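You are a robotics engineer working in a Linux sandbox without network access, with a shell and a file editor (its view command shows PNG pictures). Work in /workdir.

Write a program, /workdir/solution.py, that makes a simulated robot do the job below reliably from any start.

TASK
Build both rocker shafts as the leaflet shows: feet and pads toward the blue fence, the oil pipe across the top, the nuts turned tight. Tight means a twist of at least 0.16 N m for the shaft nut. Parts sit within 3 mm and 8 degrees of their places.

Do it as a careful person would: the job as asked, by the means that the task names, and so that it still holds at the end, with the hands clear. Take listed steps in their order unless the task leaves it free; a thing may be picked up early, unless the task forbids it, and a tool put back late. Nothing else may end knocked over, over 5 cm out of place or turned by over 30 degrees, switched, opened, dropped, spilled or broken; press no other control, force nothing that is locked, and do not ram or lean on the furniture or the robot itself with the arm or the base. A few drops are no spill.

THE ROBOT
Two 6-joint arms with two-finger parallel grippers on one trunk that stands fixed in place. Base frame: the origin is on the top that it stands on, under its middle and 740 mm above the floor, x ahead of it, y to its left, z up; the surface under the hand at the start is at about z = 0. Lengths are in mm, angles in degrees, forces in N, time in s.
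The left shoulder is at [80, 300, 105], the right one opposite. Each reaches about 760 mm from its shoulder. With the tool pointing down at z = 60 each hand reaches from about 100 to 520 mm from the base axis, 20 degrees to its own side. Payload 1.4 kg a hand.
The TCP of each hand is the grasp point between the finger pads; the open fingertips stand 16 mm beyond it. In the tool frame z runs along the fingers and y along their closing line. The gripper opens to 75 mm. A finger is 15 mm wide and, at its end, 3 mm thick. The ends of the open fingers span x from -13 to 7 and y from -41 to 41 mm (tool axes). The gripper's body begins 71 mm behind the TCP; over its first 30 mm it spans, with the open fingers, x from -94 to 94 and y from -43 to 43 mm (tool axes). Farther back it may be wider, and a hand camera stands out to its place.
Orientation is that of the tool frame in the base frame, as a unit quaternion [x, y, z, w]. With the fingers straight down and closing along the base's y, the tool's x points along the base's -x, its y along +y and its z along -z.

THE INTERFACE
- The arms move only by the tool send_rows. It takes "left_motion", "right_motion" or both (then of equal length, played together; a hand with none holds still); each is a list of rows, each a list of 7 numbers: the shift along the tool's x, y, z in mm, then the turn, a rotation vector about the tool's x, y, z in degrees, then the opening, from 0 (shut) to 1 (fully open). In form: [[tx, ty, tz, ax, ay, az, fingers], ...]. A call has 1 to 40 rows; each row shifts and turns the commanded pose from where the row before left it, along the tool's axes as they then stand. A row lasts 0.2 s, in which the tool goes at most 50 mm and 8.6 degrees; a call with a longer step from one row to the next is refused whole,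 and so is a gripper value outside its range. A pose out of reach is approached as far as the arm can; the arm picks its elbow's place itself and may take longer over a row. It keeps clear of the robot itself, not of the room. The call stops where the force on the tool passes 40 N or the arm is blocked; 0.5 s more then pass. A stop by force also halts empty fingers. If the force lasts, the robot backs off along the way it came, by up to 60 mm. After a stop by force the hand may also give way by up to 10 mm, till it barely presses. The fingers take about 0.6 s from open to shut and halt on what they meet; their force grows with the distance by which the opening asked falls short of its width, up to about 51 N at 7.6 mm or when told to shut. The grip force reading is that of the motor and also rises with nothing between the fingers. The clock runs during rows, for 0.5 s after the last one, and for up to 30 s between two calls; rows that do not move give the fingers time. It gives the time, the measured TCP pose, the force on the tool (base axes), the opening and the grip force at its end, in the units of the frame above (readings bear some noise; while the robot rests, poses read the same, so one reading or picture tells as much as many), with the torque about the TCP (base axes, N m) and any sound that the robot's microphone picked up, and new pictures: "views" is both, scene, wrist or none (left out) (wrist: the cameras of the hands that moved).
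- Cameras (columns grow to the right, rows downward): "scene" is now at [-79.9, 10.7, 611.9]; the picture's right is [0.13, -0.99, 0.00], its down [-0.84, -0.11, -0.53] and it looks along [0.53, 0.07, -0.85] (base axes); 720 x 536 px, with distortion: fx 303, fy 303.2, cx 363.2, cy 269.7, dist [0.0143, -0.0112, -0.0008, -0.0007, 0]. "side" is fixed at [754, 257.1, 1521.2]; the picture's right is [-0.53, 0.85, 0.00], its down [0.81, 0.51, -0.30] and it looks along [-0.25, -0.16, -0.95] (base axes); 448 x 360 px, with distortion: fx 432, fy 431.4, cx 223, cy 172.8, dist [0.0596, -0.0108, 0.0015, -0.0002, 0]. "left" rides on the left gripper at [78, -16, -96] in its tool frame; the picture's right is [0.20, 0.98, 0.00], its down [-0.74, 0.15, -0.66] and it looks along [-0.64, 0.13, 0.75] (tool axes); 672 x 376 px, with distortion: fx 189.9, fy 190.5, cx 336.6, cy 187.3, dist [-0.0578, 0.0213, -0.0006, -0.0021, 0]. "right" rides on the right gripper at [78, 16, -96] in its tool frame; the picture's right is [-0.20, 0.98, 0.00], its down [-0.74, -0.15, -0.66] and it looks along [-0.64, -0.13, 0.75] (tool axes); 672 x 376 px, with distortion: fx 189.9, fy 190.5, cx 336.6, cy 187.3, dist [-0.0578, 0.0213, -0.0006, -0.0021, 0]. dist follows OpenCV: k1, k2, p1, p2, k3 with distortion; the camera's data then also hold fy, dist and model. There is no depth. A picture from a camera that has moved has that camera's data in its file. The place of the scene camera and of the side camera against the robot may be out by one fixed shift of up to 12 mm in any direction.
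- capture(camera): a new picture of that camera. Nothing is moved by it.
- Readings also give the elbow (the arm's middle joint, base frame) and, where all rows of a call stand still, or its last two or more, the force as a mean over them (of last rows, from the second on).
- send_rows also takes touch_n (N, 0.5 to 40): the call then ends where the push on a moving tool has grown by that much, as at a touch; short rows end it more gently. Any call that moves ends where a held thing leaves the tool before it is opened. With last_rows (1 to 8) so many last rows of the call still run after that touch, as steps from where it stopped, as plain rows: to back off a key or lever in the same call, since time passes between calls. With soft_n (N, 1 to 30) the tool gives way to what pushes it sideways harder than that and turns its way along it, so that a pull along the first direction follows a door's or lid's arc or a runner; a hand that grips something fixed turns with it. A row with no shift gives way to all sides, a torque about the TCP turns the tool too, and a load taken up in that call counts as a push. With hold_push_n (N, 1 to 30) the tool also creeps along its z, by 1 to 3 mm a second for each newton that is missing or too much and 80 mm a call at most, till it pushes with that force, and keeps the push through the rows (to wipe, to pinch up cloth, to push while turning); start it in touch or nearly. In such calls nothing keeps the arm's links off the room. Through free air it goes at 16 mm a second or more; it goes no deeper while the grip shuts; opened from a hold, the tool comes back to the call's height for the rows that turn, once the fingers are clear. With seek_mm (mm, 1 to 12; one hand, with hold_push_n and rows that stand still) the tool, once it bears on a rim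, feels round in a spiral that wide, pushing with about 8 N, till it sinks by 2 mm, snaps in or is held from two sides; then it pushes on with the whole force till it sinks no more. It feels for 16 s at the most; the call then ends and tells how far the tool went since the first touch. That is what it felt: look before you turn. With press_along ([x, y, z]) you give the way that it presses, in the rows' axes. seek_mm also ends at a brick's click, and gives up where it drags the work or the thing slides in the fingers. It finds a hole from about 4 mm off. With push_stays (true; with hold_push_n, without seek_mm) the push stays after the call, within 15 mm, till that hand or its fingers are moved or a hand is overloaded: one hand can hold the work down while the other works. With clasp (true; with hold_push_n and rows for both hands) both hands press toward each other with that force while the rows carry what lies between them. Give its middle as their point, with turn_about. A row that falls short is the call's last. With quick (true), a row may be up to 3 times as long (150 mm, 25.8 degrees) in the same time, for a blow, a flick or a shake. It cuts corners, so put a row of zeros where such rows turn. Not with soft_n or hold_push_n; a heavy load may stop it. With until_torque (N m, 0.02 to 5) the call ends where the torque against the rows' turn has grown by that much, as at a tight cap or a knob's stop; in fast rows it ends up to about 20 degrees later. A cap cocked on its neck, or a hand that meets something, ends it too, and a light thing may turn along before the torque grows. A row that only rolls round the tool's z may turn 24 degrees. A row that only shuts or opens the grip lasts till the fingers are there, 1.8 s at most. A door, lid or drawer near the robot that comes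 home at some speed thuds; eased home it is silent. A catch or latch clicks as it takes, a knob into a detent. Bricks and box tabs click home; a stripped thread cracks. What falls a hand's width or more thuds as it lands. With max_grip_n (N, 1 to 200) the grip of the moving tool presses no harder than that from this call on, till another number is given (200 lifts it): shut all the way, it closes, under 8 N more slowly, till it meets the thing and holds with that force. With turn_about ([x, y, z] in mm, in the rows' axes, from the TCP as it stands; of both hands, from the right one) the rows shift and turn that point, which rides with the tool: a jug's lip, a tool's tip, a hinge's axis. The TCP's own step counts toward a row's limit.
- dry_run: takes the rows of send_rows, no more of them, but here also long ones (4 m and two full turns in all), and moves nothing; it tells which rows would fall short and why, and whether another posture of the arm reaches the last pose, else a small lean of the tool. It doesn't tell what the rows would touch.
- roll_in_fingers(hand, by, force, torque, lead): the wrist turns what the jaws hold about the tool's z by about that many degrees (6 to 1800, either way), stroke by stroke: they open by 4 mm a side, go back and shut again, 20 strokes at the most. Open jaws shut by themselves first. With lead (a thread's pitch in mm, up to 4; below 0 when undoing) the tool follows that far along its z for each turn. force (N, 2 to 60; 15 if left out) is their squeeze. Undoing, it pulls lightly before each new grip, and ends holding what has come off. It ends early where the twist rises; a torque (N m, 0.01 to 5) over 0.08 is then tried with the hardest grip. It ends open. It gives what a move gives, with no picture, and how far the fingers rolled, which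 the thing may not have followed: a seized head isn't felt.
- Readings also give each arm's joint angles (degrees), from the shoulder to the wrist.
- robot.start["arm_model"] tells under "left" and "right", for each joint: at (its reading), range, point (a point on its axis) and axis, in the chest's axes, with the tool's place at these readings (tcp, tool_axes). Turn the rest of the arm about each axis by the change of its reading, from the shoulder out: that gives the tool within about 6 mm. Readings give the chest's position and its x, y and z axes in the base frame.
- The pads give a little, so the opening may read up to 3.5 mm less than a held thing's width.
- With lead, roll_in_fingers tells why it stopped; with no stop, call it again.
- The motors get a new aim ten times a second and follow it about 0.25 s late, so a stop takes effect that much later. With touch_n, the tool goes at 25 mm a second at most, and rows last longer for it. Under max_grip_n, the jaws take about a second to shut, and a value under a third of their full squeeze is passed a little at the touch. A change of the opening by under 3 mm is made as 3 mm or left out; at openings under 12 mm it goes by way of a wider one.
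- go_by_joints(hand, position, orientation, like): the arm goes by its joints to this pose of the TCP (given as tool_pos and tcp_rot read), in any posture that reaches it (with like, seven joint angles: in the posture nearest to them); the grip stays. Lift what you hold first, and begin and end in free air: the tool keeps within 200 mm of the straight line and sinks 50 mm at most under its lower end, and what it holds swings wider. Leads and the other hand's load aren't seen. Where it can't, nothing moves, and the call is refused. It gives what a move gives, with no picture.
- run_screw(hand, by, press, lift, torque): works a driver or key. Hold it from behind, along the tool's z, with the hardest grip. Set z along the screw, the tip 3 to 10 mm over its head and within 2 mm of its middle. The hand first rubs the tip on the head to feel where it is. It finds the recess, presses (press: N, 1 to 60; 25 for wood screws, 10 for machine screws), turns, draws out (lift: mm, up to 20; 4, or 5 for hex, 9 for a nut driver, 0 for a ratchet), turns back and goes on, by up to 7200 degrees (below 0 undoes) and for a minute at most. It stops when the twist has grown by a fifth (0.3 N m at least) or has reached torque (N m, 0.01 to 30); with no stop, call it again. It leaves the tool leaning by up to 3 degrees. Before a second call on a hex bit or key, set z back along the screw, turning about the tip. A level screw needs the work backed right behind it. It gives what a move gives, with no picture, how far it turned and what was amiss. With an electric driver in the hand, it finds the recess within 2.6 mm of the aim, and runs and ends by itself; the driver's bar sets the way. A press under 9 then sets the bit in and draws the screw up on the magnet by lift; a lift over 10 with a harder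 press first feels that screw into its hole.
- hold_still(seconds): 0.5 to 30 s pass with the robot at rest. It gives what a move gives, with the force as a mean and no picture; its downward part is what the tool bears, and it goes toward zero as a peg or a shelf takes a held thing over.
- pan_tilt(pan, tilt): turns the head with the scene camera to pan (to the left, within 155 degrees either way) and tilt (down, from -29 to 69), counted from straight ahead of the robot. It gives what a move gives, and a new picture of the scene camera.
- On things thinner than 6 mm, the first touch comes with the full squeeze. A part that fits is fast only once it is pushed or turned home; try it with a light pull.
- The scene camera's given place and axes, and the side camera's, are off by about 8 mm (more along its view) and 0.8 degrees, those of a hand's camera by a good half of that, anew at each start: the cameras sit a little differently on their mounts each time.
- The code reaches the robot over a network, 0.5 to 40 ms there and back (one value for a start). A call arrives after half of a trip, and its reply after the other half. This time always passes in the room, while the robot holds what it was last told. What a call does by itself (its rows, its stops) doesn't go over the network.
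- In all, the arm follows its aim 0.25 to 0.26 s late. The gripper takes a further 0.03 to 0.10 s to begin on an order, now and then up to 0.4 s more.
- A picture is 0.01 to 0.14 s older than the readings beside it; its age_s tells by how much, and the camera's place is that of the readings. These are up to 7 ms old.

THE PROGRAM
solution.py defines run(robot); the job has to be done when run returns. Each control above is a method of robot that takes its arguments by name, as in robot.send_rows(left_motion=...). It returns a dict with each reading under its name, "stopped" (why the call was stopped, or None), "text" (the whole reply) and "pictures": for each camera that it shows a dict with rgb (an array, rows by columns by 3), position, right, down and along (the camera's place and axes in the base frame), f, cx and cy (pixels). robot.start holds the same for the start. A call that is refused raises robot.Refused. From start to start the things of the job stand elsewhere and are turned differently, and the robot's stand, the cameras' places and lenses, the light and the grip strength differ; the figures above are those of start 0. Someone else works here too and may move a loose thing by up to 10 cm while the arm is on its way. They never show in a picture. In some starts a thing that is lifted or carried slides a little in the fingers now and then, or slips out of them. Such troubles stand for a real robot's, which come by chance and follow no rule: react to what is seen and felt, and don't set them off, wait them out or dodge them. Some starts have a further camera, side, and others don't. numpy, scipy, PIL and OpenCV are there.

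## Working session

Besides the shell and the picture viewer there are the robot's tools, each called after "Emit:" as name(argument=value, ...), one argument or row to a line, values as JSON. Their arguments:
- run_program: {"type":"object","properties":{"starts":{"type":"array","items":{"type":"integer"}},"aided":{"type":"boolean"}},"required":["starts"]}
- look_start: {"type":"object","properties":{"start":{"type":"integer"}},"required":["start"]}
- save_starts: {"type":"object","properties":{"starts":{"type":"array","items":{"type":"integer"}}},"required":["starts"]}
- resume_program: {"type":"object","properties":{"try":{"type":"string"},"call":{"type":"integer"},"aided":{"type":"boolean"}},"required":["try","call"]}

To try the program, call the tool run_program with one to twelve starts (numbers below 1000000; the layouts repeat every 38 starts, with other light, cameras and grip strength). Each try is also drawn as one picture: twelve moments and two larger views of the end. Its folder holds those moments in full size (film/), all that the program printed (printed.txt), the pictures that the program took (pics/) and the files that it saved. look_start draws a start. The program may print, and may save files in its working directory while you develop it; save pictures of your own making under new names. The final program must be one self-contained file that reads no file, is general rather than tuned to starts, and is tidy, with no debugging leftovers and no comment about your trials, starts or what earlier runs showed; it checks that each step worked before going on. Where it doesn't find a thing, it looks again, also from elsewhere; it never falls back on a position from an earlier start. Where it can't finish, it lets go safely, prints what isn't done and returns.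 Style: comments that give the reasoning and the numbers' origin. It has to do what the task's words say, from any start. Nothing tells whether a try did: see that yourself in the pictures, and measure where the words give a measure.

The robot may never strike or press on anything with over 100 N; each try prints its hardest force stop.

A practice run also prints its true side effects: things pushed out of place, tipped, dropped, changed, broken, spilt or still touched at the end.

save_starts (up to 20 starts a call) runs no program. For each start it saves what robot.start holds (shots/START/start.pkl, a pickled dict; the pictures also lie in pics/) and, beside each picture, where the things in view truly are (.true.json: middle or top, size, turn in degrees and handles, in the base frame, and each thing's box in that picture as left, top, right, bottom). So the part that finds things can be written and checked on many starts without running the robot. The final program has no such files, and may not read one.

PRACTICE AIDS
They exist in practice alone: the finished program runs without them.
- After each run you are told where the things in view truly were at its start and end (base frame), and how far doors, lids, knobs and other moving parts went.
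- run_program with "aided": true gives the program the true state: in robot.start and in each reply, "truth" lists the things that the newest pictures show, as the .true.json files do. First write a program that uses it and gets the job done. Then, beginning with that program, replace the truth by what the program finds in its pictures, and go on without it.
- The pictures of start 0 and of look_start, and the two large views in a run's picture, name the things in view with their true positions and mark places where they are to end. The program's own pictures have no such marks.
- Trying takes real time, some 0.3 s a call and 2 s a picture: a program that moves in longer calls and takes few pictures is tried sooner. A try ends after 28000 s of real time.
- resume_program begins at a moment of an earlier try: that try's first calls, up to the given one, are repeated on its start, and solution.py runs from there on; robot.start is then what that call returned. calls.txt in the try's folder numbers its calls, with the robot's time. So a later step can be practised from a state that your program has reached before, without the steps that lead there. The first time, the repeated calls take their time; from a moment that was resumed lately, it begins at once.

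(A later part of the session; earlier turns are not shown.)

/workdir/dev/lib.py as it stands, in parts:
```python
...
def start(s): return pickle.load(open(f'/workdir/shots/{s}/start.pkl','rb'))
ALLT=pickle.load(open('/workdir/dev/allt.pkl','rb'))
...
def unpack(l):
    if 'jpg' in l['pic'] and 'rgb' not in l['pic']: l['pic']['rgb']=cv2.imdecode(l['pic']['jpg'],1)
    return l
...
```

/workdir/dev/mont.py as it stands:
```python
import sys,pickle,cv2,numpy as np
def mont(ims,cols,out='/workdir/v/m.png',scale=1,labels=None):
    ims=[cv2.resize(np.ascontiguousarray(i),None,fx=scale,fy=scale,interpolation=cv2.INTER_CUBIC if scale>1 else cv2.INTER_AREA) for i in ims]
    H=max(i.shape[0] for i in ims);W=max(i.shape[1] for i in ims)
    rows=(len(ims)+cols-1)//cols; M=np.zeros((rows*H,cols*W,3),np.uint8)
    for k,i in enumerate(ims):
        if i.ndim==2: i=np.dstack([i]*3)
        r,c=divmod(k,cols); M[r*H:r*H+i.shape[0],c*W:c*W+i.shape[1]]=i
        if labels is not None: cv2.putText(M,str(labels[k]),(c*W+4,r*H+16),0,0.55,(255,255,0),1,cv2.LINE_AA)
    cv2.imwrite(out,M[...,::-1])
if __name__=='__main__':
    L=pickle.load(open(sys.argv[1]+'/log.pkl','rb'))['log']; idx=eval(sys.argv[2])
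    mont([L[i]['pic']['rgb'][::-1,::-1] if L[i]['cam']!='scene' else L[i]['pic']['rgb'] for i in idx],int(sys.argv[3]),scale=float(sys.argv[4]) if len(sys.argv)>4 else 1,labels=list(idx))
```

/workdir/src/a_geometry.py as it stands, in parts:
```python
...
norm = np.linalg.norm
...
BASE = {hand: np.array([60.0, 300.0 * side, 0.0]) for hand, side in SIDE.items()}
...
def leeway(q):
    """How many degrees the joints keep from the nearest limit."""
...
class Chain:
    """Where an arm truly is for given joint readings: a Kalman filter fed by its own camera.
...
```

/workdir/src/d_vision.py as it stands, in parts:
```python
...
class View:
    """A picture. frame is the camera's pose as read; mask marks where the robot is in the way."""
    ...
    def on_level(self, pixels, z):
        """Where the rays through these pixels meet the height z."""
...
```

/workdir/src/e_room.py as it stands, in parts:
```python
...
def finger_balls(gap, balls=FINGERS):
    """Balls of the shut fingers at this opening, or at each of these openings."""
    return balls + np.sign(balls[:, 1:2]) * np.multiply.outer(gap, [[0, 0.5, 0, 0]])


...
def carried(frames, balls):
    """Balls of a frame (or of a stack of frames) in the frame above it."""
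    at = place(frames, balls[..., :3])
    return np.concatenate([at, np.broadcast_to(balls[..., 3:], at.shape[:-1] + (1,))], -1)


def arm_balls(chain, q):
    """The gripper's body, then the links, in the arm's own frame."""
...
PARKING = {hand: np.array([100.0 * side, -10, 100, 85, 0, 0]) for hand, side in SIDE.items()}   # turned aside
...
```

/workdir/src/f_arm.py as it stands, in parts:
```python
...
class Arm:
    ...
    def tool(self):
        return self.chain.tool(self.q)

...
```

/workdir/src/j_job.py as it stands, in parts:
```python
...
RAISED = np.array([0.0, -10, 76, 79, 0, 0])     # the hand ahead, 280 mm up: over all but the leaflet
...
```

```bash
cd /workdir/dev; cat ../runs/030_start125/notes.txt | cut -c1-220; cat ../runs/030_start125/calls.txt | cut -c1-200; echo ------; tail -n 45 ../runs/030_start122/notes.txt | cut -c1-220; cat calls.py
```

```text
  12 p3   STOP stopped in row 12 (right hand): the force on the tool passed its limit at 48 N (the readings are from after the stop); the commanded pose is now the measured one
1 1.6 s pan_tilt
2 4.3 s pan_tilt
3 5.3 s go_by_joints
4 10.6 s send_rows
5 11.4 s go_by_joints
6 13.9 s send_rows
7 16.3 s pan_tilt
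8 19.0 s pan_tilt
9 20.0 s go_by_joints
10 25.3 s send_rows
11 26.1 s go_by_joints
12 29.0 s send_rows
13 29.7 s go_by_joints
------
  46 p19  plan pedestal [26, 26, 22, 18]
  46 p19    chosen 26.00 left [164.6  -5.3] pitch 25 heading 90.00 to [352.  224.5] -88.67 drop 42.10
  49 p20    see pedestal [ 0.2 -0.1  0.9  0.   0.2 -0.   5.9  3.4 -0.4] 0.69 colour 0.00
  52 p21    see pedestal [-0.2  0.  -0.3 -0.   0.   0.   0.1  0.   0.3] 0.70 colour False
  52 p21    grasp off [-0.8 -0.4  0.1  0.1 -0.1  0.4]
  53 p21    gap 32.90
  55 p22    load [ 0.9 -0.2 -0.3  0.  -0.2  1. ] 0.68 12.36 slid [-0. -0.  0. -0.  0.  0.] 0.69 12.82
  57 p23    load [-0.1 -0.   0.2 -0.  -0.3 -0.1] 0.73 14.13 slid [-0.1 -0.   0.1 -0.  -0.  -0. ] 0.74 14.32
  57 p23    fixture [-0.1 -1.3  0.6 -0.1 -0.  -0.2] 0.69 255
  62 p24    load [-0.  -0.  -0.  -0.   0.2  0.1] 0.78 16.56 slid [ 0.  0. -0. -0.  0. -0.] 0.78 16.33
  62 p24    fixture [-0.3  0.8  0.7 -0.2  0.1 -0.2] 0.71 246
  64 p24    entry [ -1.4   0.8 125.3   0.1   0.2   0.5] [ 4.3 -1.8  1.3]
  65 p24    down 103.70 [ -0.6   0.5 104.3   0.1  -0.1   0.4] [4.6 0.7 2. ]
  66 p24    down 82.10 [-0.7  0.3 84.   0.2  0.   0.4] [0.7 2.5 7.5]
  69 p24  lookout left 0.83 0.00
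  71 p25    fixture [ 0.4 -0.4  0.9 -0.  -0.  -0.1] 0.67 258
  71 p25    seated pedestal 40.00 [ 0.2 -0.1  0.3 -0.9] 0.68 72 colour 0.00
  71 p25  SNAP 71 1 clock [177.2]
  71 p25  plan pedestal [26, 22, 13]
  71 p25    chosen 25.50 left [ 271.7 -136.6] pitch 25 heading 85.00 to [355.   94.5] -88.67 drop 42.10
  74 p26    see pedestal [-0.1  0.  -0.1 -0.   0.   0.  -0.5  1.1  0.7] 0.70 colour 0.00
  79 p27    see pedestal [ 0.   0.2  0.3 -0.1  0.   0.  -0.1 -0.1 -0.4] 0.72 colour False
  83 p27    grasp off [ 1.2 -0.4  1.3  0.1  0.6 -0.1]
  84 p27    gap 32.90
  86 p28    load [ 0.5 -0.   5.3 -0.   0.1  1.1] 0.39 -0.18 slid [ -1.2  -0.1 -13.3  -0.4 -22.4   0.2] 0.48 3.47
  88 p29    load [-0.1 -0.1  0.2  0.1 -0.4 -0. ] 0.39 -1.24 slid [-1.9 -0.1 -9.3  0.1 21.2  1.1] 0.68 15.09
  88 p29    fixture [ 1.1 -0.2  0.1 -0.   0.  -0.1] 0.39 60
  94 p30    load [-0.5 -0.2  0.5 -0.  -0.8  0. ] 0.73 17.15 slid [-0.4 -0.   0.3 -0.  -0.   1.5] 0.74 18.09
  94 p30    fixture [-0.3  1.3 -0.4 -0.1 -0.1  0.1] 0.73 261
  99 p30    entry [ -1.4   0.3 139.2   1.9  -0.9  -0.4] [ 1.7 -2.2  7.9]
 101 p31    load [-0.1 -0.1 -0.2 -0.  -1.5 -0.4] 0.65 13.25 slid [-0.4 -0.1  1.9 -0.1 -5.4  3.3] 0.77 19.68
 101 p31    fixture [ 0.4 -0.9  0.1  0.1  0.1  0.2] 0.74 287
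 105 p31    entry [ -0.8  -0.1 130.2   0.8  -0.2  -0.4] [ 4.1 -4.2  4.7]
 106 p31    down 106.13 [ -0.3  -0.5 111.2   0.3  -0.2  -0.3] [ 0.6 -0.1  7.3]
 107 p31    down 82.10 [-0.3 -0.6 84.5  0.3 -0.4 -0.2] [-0.5  0.7  5. ]
 109 p31  TROUBLE the left arm can't reach there
 111 p31  TROUBLE the left arm can't reach there
 113 p31  TROUBLE the left arm can't reach there
 115 p31  TROUBLE the left arm can't reach there
 117 p31  TROUBLE the left arm can't reach there
 119 p31  TROUBLE the left arm can't reach there
 121 p31  TROUBLE the left arm can't reach there
 123 p31  TROUBLE the left arm can't reach there
 125 p31  TROUBLE the left arm can't reach there
 127 p31  TROUBLE the left arm can't reach there
from lib import *
C=pickle.load(open(sys.argv[1]+'/log.pkl','rb'))['calls']
a,b=(int(sys.argv[2]),int(sys.argv[3])) if len(sys.argv)>2 else (0,9999)
import re
for c in C:
    if not a<=c['n']<=b or c['name']=='capture': continue
    o=c['out']; extra=[l for l in o['text'].split('\n') if not re.match(r'(left_|right_|clock|chest|head)',l)]
    s=f"{c['n']} {c['name'][:4]} t={o['clock']}"
    if 'cmds' in c: s+=f" {c['h'][0]} n={len(c['cmds'])} lag {np.round(c['cmds'][-1]-c['motors'],1)} q {np.round(c['motors']).astype(int)} F {o[c['h']+'_wrist_force']}"
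    print(s,' | '.join(extra)[:400])
```

View /workdir/runs/030_start125/film.png

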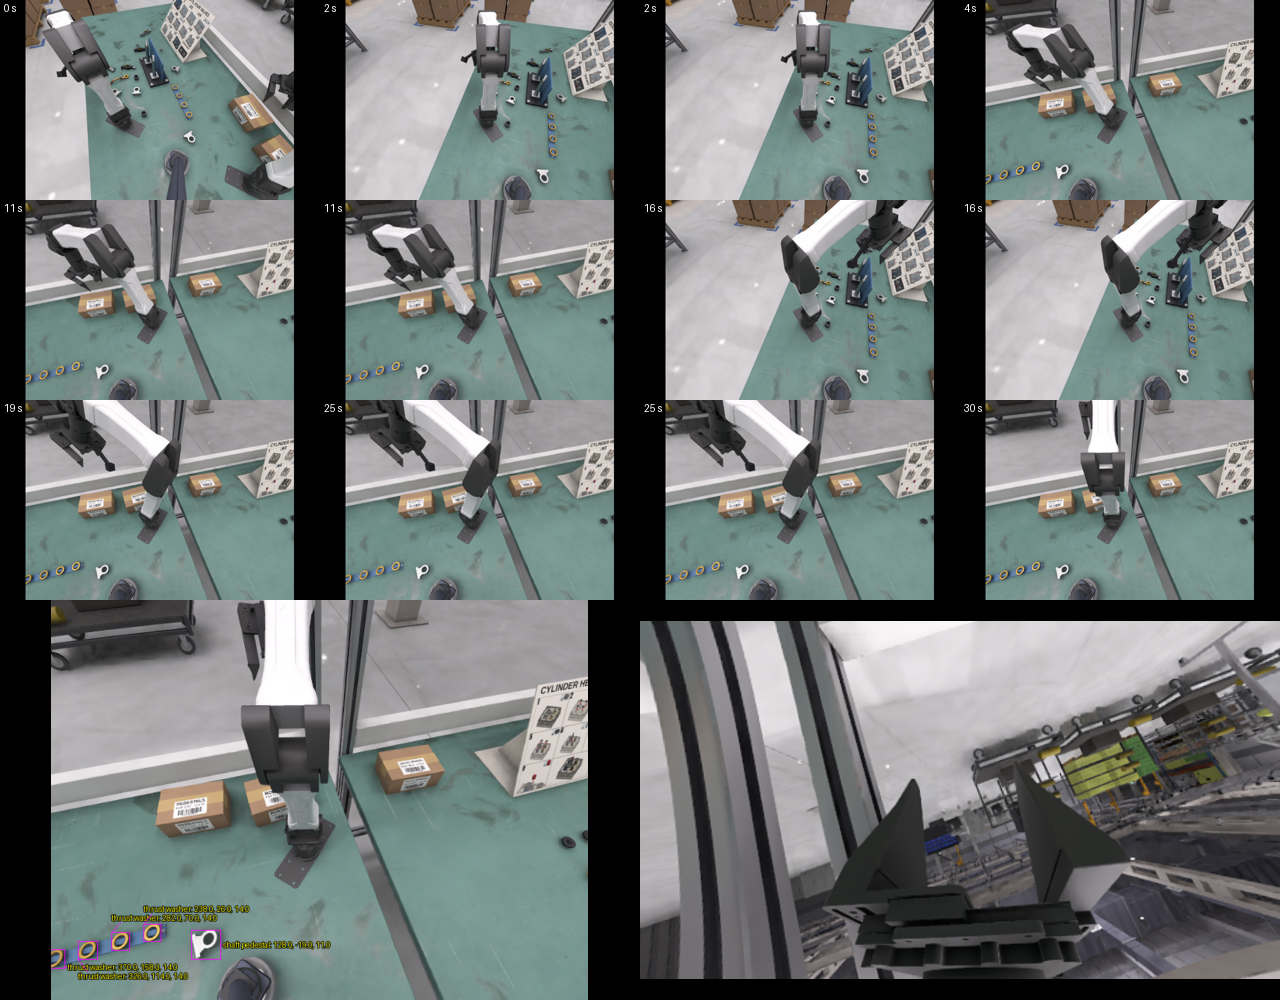

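```bash
cd /workdir/dev; cat lib.py sh.py; python calls.py ../runs/030_start125 9 13; for s in 125 131 133; do python sh.py ../runs/030_start$s "[1,0]" 2 0.9; cp ../v/m.png ../v/m$s.png; done; python - <<'E'
import cv2,numpy as np
cv2.imwrite('/workdir/v/m.png',np.vstack([cv2.imread('/workdir/v/m%d.png'%s) for s in (125,131,133)]))
E
```

```text
import glob,pickle,json,sys,time
for _f in sorted(glob.glob('/workdir/src/[a-y]_*.py')): exec(compile(open(_f).read(),_f,'exec'))
sys.path.insert(0,'/workdir/dev')
from mont import mont
from edge import draw
np.set_printoptions(suppress=True,linewidth=170,precision=2)
def start(s): return pickle.load(open(f'/workdir/shots/{s}/start.pkl','rb'))
ALLT=pickle.load(open('/workdir/dev/allt.pkl','rb'))
class FakeRobot:
    Refused=Exception
    def __init__(s,start): s.start=start
def put(arm,pic,lag=None):
    """set an offline arm to the posture at which the picture was taken"""
    v=View(pic); m=inverse(arm.hand,v.frame@inv(nominal_mount(arm.hand))); arm.chain.moved(norm((m-arm.motors)*JOINT_TRAVEL)); arm.motors=m
    arm.play=BACKLASH*np.clip((lag-m)/0.5,-1,1) if lag is not None else 0*m; arm.q=m-arm.play
    v.cover_gripper(arm.mount,arm.gap); v.frame=arm.tool@arm.mount; return v

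def unpack(l):
    if 'jpg' in l['pic'] and 'rgb' not in l['pic']: l['pic']['rgb']=cv2.imdecode(l['pic']['jpg'],1)
    return l
def logview(l):
    v=View(unpack(l)['pic'])
    if l['cam']!='scene': v.cover_gripper(l['mount'],l['gap'])
    if 'frame' in l: v.frame=l['frame']
    if 'mask' in l: v.mask=np.unpackbits(l['mask'])[:v.mask.size].reshape(v.mask.shape)
    return v
def note(*a,**k): pass
# show logged pictures: sh.py run "[idx]" cols scale [crop]
from lib import *
L=pickle.load(open(sys.argv[1]+'/log.pkl','rb'))['log']
if len(sys.argv)<3: print([(i,l['tag']) for i,l in enumerate(L)]); sys.exit()
idx=eval(sys.argv[2]); sc=float(sys.argv[4]); x0,x1,y0,y1=eval(sys.argv[5]) if len(sys.argv)>5 else (0,720,0,536); ims=[]
for i in idx:
    l=L[i]; im=unpack(l)['pic']['rgb']; px=l.get('px',np.zeros((0,2)))
    if 'mask' in l: im=np.where(logview(l).mask[...,None]>0,im//2+np.array([50,0,0],np.uint8),im)
    if l['cam']!='scene': im=im[::-1,::-1]; px=np.array([671,375])-px
    ims.append(draw(im[y0:y1,x0:x1],px-[x0,y0],sc))
mont(ims,int(sys.argv[3]),labels=[f"{i} {L[i]['tag']}" for i in idx])
9 go_b t=20.0 
10 send t=25.3 l n=24 lag [ 0.   0.4  1.1  0.4 -0.5  0.5] q [101 -10 100  85   0   0] F [-0.8, 0.2, 1.9] left joints allow a turn about the tool's z of: [100.0, -100.0]
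11 go_b t=26.1 
12 send t=29.0 right joints allow a turn about the tool's z of: [130.0, -120.0] | stops so far: 1, the hardest at 48 N | stopped in row 12 (right hand): the force on the tool passed its limit at 48 N (the readings are from after the stop); the commanded pose is now the measured one
13 go_b t=29.7 r n=24 lag [-47.3   1.6  25.6   4.7  20.6   6.3] q [-53 -11  75  81 -21  -6] F [0.7, 1.6, -1.0] stops so far: 1, the hardest at 48 N
```

View /workdir/v/m.png

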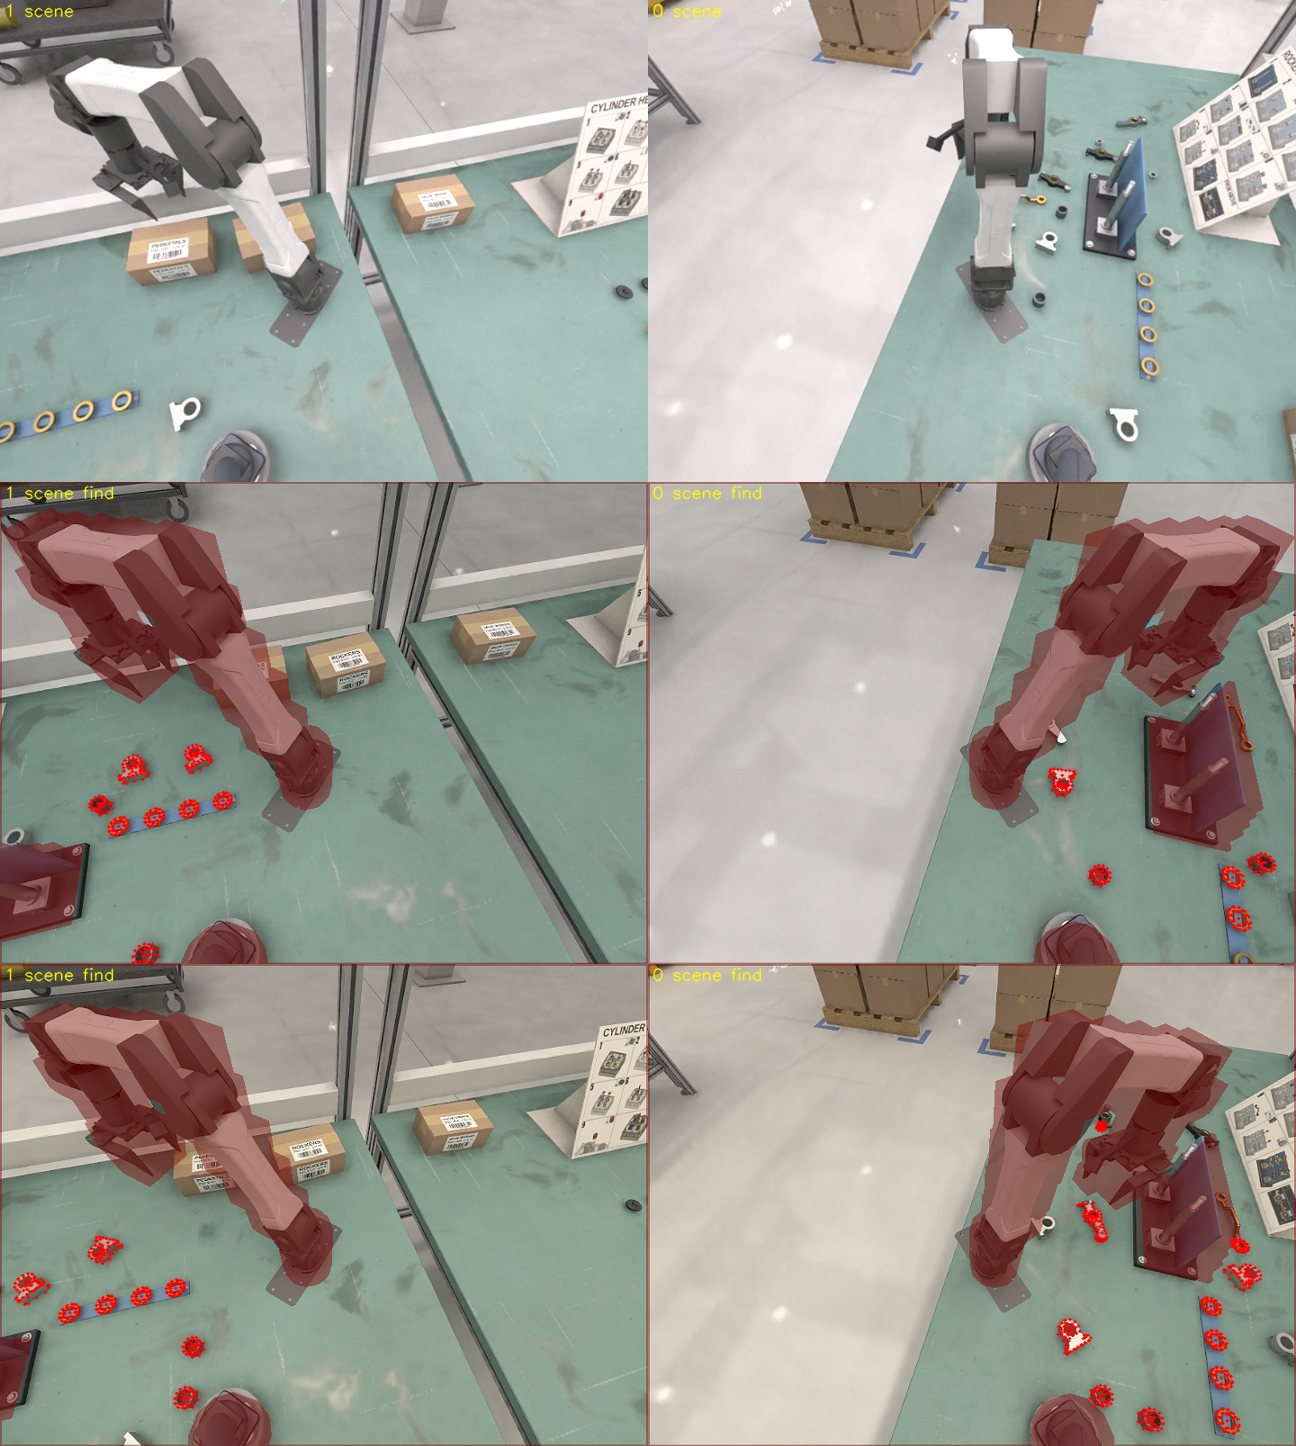

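```bash
cd /workdir/dev; export OMP_NUM_THREADS=1; cat > t30.py <<'E'
from lib import *
for s,px in ((125,[(320,195),(355,187),(0,238),(100,222)]),(131,[(388,627-483),(410,622-483),(0,683-483)]),(133,[(345,1120-965),(375,1115-965),(0,1175-965)])):
    L=pickle.load(open('../runs/030_start%d/log.pkl'%s,'rb'))['log']
    v=View(unpack(L[1])['pic']); p=v.on_level(np.array(px)/0.9,0); d=p-BASE['right']
    print(s,p[:,:2].round(),norm(d,axis=1).round(),np.degrees(np.arctan2(d[:,1],d[:,0])).round(), 'edge dist', (d@np.array([.707,-.707,0])).round())
c=Chain('right')
for q in (RAISED,PARKING['right']*[0,1,1,1,1,1],[0,25,74,81,0,0],[0,-25,95,85,0,0],[0,-30,90,85,0,0],[0,-35,110,85,0,0],[0,-20,60,85,0,0],[0,-20,120,70,0,0]):
    q=np.array(q,float); b=np.vstack([arm_balls(c,q[None])[0],carried(c.tool(q),finger_balls(75))]); d=b[:,0]-60
    print(q,'front',(np.hypot(d,b[:,1]+300)+b[:,3])[d>0].max().round(),'back',(d-b[:,3]).min().round(),'tcp',c.tool(q)[:3,3].round(),'leeway',leeway(q),'top',(b[:,2]+b[:,3]).max().round())
for s in range(38):
    st=start(s); print(s,st['left_tool_pos'],st['right_tool_pos'],st['head pan, tilt'], [t['middle'] for t in ALLT[s] if 0] if 0 else '')
E
python t30.py; cat t21.py
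```

```text
125 [[ 191. -574.]
 [ 123. -648.]
 [ 792.  -61.]
 [ 624. -216.]] [304. 354. 770. 570.] [-64. -80.  18.   8.] edge dist [286. 291. 349. 339.]
131 [[ 117. -821.]
 [  73. -872.]
 [ 843. -160.]] [525. 572. 795.] [-84. -89.  10.] edge dist [409. 413. 455.]
133 [[ 207. -740.]
 [ 141. -804.]
 [ 857. -121.]] [464. 510. 817.] [-72. -81.  13.] edge dist [415. 413. 437.]
[  0. -10.  76.  79.   0.   0.] front 318.0 back -92.0 tcp [ 335. -300.  296.] leeway 9.0 top 561.0
[ -0. -10. 100.  85.   0.   0.] front 342.0 back -70.0 tcp [ 256. -300.  181.] leeway 3.0 top 467.0
[ 0. 25. 74. 81.  0.  0.] front 500.0 back 3.0 tcp [ 399. -300.  123.] leeway 7.0 top 445.0
[  0. -25.  95.  85.   0.   0.] front 258.0 back -154.0 tcp [ 239. -300.  247.] leeway 3.0 top 526.0
[  0. -30.  90.  85.   0.   0.] front 214.0 back -184.0 tcp [ 231. -300.  285.] leeway 3.0 top 550.0
[  0. -35. 110.  85.   0.   0.] front 226.0 back -189.0 tcp [ 190. -300.  201.] leeway 3.0 top 484.0
[  0. -20.  60.  85.   0.   0.] front 230.0 back -158.0 tcp [ 272. -300.  404.] leeway 3.0 top 638.0
[  0. -20. 120.  70.   0.   0.] front 309.0 back -115.0 tcp [ 239. -300.  125.] leeway 12.0 top 454.0
0 [397.0, 293.8, 117.3] [397.5, -294.5, 125.1] [7.6, 58.0] 
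1 [397.9, 294.1, 123.5] [395.3, -294.5, 128.1] [15.4, 55.1] 
2 [397.3, 293.9, 117.8] [398.1, -294.4, 124.9] [5.8, 55.0] 
3 [305.7, 294.1, 145.4] [397.9, -293.6, 124.5] [15.7, 58.6] 
4 [305.6, 294.9, 128.7] [398.0, -294.9, 125.4] [16.3, 57.3] 
5 [305.8, 294.0, 129.5] [397.9, -293.8, 125.3] [17.5, 59.8] 
6 [397.5, 294.7, 116.8] [397.6, -294.6, 124.7] [0.5, 56.5] 
7 [397.1, 294.0, 117.6] [398.5, -295.2, 125.0] [12.9, 66.8] 
8 [306.0, 294.5, 127.9] [397.6, -294.1, 124.6] [17.1, 48.3] 
9 [397.6, 293.7, 116.8] [397.6, -294.3, 124.5] [12.3, 61.6] 
10 [396.4, 293.8, 123.0] [397.3, -293.9, 125.6] [-6.7, 58.7] 
11 [160.2, 542.7, 138.9] [395.7, -294.8, 127.7] [20.3, 58.0] 
12 [305.4, 294.3, 118.1] [397.4, -294.2, 125.1] [14.8, 58.6] 
13 [306.3, 294.7, 127.9] [398.3, -294.8, 124.7] [17.3, 51.1] 
14 [305.8, 294.3, 120.8] [397.5, -294.7, 125.3] [18.6, 57.0] 
15 [397.7, 294.2, 118.3] [398.0, -294.9, 125.3] [9.3, 61.2] 
16 [397.0, 294.4, 117.7] [397.7, -293.9, 125.0] [13.4, 57.1] 
17 [397.6, 294.1, 117.8] [397.7, -294.6, 124.9] [8.7, 54.3] 
18 [397.5, 294.1, 116.7] [398.3, -294.3, 124.5] [7.7, 60.0] 
19 [305.8, 294.5, 112.5] [397.3, -294.6, 125.1] [25.2, 56.5] 
20 [396.9, 293.7, 117.1] [397.6, -293.9, 124.8] [9.2, 58.9] 
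21 [397.9, 294.5, 116.9] [397.3, -293.9, 125.4] [1.8, 56.0] 
22 [397.6, 293.2, 116.9] [398.8, -294.4, 124.9] [12.2, 60.4] 
23 [396.7, 293.8, 120.3] [305.6, -295.0, 126.9] [-15.8, 58.7] 
24 [305.5, 294.4, 128.7] [397.6, -294.7, 125.4] [23.9, 58.5] 
25 [397.9, 293.9, 113.3] [399.0, -294.8, 124.2] [3.0, 58.1] 
26 [397.7, 293.7, 114.2] [397.5, -294.1, 124.6] [12.9, 62.7] 
27 [397.0, 294.8, 117.3] [396.9, -294.1, 125.5] [3.3, 56.7] 
28 [397.4, 293.4, 117.6] [398.2, -294.3, 124.9] [6.9, 55.6] 
29 [398.7, 294.5, 120.9] [159.9, -538.4, 128.4] [-16.1, 56.1] 
30 [397.6, 294.1, 117.3] [397.6, -293.8, 124.8] [-9.5, 58.3] 
31 [305.6, 294.1, 118.3] [397.6, -293.8, 125.4] [26.7, 56.5] 
32 [397.5, 293.3, 120.7] [396.9, -294.1, 126.3] [6.9, 56.8] 
33 [397.8, 293.4, 116.5] [397.4, -294.4, 124.5] [4.4, 58.3] 
34 [397.8, 293.9, 116.4] [398.1, -295.1, 124.9] [3.5, 61.7] 
35 [397.0, 294.1, 117.4] [398.4, -294.7, 125.6] [3.7, 59.6] 
36 [397.1, 294.1, 117.6] [398.3, -293.8, 125.1] [-7.7, 52.1] 
37 [302.8, 295.0, 148.3] [398.3, -294.5, 125.0] [29.2, 55.9] 
exec(open("/workdir/dev/lib.py").read())
def chart(b,fx,marks=()):
    im=np.zeros(b.bare.shape+(3,),np.uint8); im[b.bare]=(0,120,0); im[b.taken&~b.bare]=(120,120,120); im[b.to_large<0]=(255,200,0); im[b.to_tall<0]=(255,0,0)
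    im=cv2.resize(im,None,fx=3,fy=3,interpolation=0)
    def px(p): return tuple(((np.array(p[:2])-BENCH[0,0,:2])/MAP_STEP*3+1).astype(int))
    for h in SIDE:
        for x in arm_balls(Chain(h),PARKING[h][None])[0]: cv2.circle(im,px(x),int(x[3]*.3),(255,255,255),1)
    for p in marks: cv2.circle(im,px(p),3,(255,0,255),-1)
    cv2.polylines(im,[np.array([px(x) for x in place(fx,np.array([(-135,-44,0),(125,-44,0),(125,75,0),(-135,75,0)]))],np.int32)],True,(0,0,255),2)
    return np.ascontiguousarray(im.transpose(1,0,2)[::-1,::-1])
if __name__=='__main__':
  ims=[]
  for s in (93,77,84,99):
    D=pickle.load(open(f'../runs/026_start{s}/log.pkl','rb')); L=D['log']; vs=[logview(l) for l in L[:5]]
    fx=max((find_fixture(View(unpack(l)['pic'])) for l in L[2:4]),key=first)[1]
    b=Bench(fx)
    for v in vs: b.map_things(v)
    ims.append(chart(b,fx)); print(s,[b.big(arm_balls(Chain(h),PARKING[h][None])[0]).min() for h in SIDE])
  mont(ims,2)
```

```bash
cd /workdir/dev; export OMP_NUM_THREADS=1; python calls.py ../runs/030_start122 83 112 | cut -c1-200; python sh.py ../runs/030_start122 "[22,27,28,29,30,31]" 3 2 "(230,450,100,300)"
```

```text
83 send t=194.2 l n=3 lag [ 0.  -1.   0.2 -0.8 -1.   0.3] q [-66  40  74  47 -14 -42] F [-1.4, -0.5, -1.0] left joints allow a turn about the tool's z of: [160.0, -70.0]
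84 send t=195.3 l n=2 lag [ 0.  -1.   0.3 -0.8 -1.   0.3] q [-66  40  74  47 -14 -42] F [-0.3, 0.7, 0.9] left joints allow a turn about the tool's z of: [160.0, -70.0]
85 send t=197.8 l n=10 lag [-0.4 -2.1 -1.1  0.6 -1.  -0.7] q [-67  38  67  56 -14 -43] F [0.6, -0.1, -3.3] left joints allow a turn about the tool's z of: [170.0, -70.0]
87 send t=202.1 l n=17 lag [ 0.5  1.2 -0.9 23.1  1.   0.5] q [-32  40  24  88   0 -29] F [-1.2, 0.2, 0.0] left joints allow a turn about the tool's z of: [0.0, -90.0]
89 send t=204.1 l n=3 lag [-0.2 -1.3  1.  -1.2 -1.  -0.4] q [-38  11  70  83 -13 -31] F [3.1, -1.4, 1.0] left joints allow a turn about the tool's z of: [160.0, -80.0]
90 send t=205.2 l n=3 lag [ 0.1 -0.9  0.5 -1.6  1.   0.1] q [-38  11  70  77 -11 -32] F [2.0, 0.2, 1.5] left joints allow a turn about the tool's z of: [160.0, -80.0]
91 send t=206.3 l n=3 lag [ 0.3 -0.8  0.4 -1.4  0.5  0.6] q [-38  11  70  76 -10 -31] F [1.3, -1.0, -0.4] left joints allow a turn about the tool's z of: [150.0, -90.0]
92 send t=207.4 l n=3 lag [ 0.2 -0.7  0.5 -0.2 -0.8  0.3] q [-38  11  70  77 -11 -31] F [0.5, -1.0, -0.8] left joints allow a turn about the tool's z of: [150.0, -90.0]
93 send t=209.8 l n=9 lag [-0.4  0.3  0.7 -0.6  0.5  0.2] q [-38   9  78  71 -10 -31] F [0.4, -0.2, 1.5] left joints allow a turn about the tool's z of: [150.0, -90.0]
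95 send t=211.1 l n=3 lag [ 0.2  0.6 -1.3  0.6  0.4 -0.6] q [-37  11  77  71  -9 -31] F [-3.2, 2.9, -5.1] left joints allow a turn about the tool's z of: [160.0, -80.0]
96 send t=212.3 l n=3 lag [ 0.1  0.5 -1.   0.5  0.5 -0.5] q [-37  11  77  71  -9 -31] F [-5.3, 2.4, -5.2] left joints allow a turn about the tool's z of: [160.0, -80.0]
97 send t=213.4 l n=3 lag [ 0.1  0.3 -0.8  0.3  0.6 -0.2] q [-37  11  77  72  -9 -31] F [-2.4, 1.3, -3.1] left joints allow a turn about the tool's z of: [160.0, -80.0]
98 send t=214.5 l n=3 lag [ 0.2  0.4 -0.8  0.4  0.8 -0.2] q [-37  11  77  71  -9 -31] F [-2.5, 1.1, -3.7] left joints allow a turn about the tool's z of: [160.0, -80.0]
99 send t=221.0 l n=30 lag [ 0.3  0.6  1.1 -0.8 -0.5 -1.3] q [-36   9  83  66  -8 -30] F [1.7, -2.2, 7.9] left joints allow a turn about the tool's z of: [160.0, -80.0]
100 send t=223.3 l n=9 lag [-0.6 -1.5  0.5 -0.3 -1.2 -0.6] q [-37  11  77  71  -9 -31] F [4.7, -3.4, 2.5] left joints allow a turn about the tool's z of: [160.0, -80.0]
102 send t=224.9 l n=3 lag [ 0.3  1.2 -2.   1.2  0.7  0.6] q [-35  17  68  79  -6 -27] F [-4.2, 3.0, -5.2] left joints allow a turn about the tool's z of: [150.0, -90.0]
103 send t=226.1 l n=3 lag [ 0.2  1.2 -2.   1.   0.5  0.4] q [-35  18  67  80  -5 -27] F [-4.8, 3.0, -4.9] left joints allow a turn about the tool's z of: [150.0, -90.0]
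104 send t=227.2 l n=3 lag [ 0.2  1.  -1.6 -0.5 -0.5  0.4] q [-35  18  67  80  -5 -27] F [-3.6, 1.8, -3.2] left joints allow a turn about the tool's z of: [150.0, -90.0]
105 send t=233.7 l n=30 lag [ 0.4 -0.6  0.6 -0.5 -0.5 -1.2] q [-34  17  75  74  -4 -26] F [4.1, -4.2, 4.7] left joints allow a turn about the tool's z of: [150.0, -90.0]
106 send t=235.8 l n=8 lag [ 0.4  1.4  1.3 -1.2  0.4 -1.3] q [-35  17  79  70  -4 -27] F [0.6, -0.1, 7.3] left joints allow a turn about the tool's z of: [150.0, -90.0]
107 send t=237.9 l n=8 lag [ 0.3  1.6  0.7 -0.7  0.3 -1.3] q [-34  16  86  63  -4 -27] F [-0.5, 0.7, 5.0] left joints allow a turn about the tool's z of: [150.0, -90.0]
108 go_b t=238.7 
109 send t=239.8 l n=2 lag [ 0.1  0.2 -0.1  0.   0.  -0.2] q [-34  16  86  63  -4 -27] F [-0.3, -0.8, 1.5] left joints allow a turn about the tool's z of: [150.0, -90.0]
110 go_b t=240.5 
111 send t=241.4 l n=2 lag [ 0.  -0.   0.  -0.  -0.  -0.1] q [-35  16  86  63  -4 -27] F [0.4, -0.8, 0.9] left joints allow a turn about the tool's z of: [150.0, -90.0]
112 go_b t=242.2 
```

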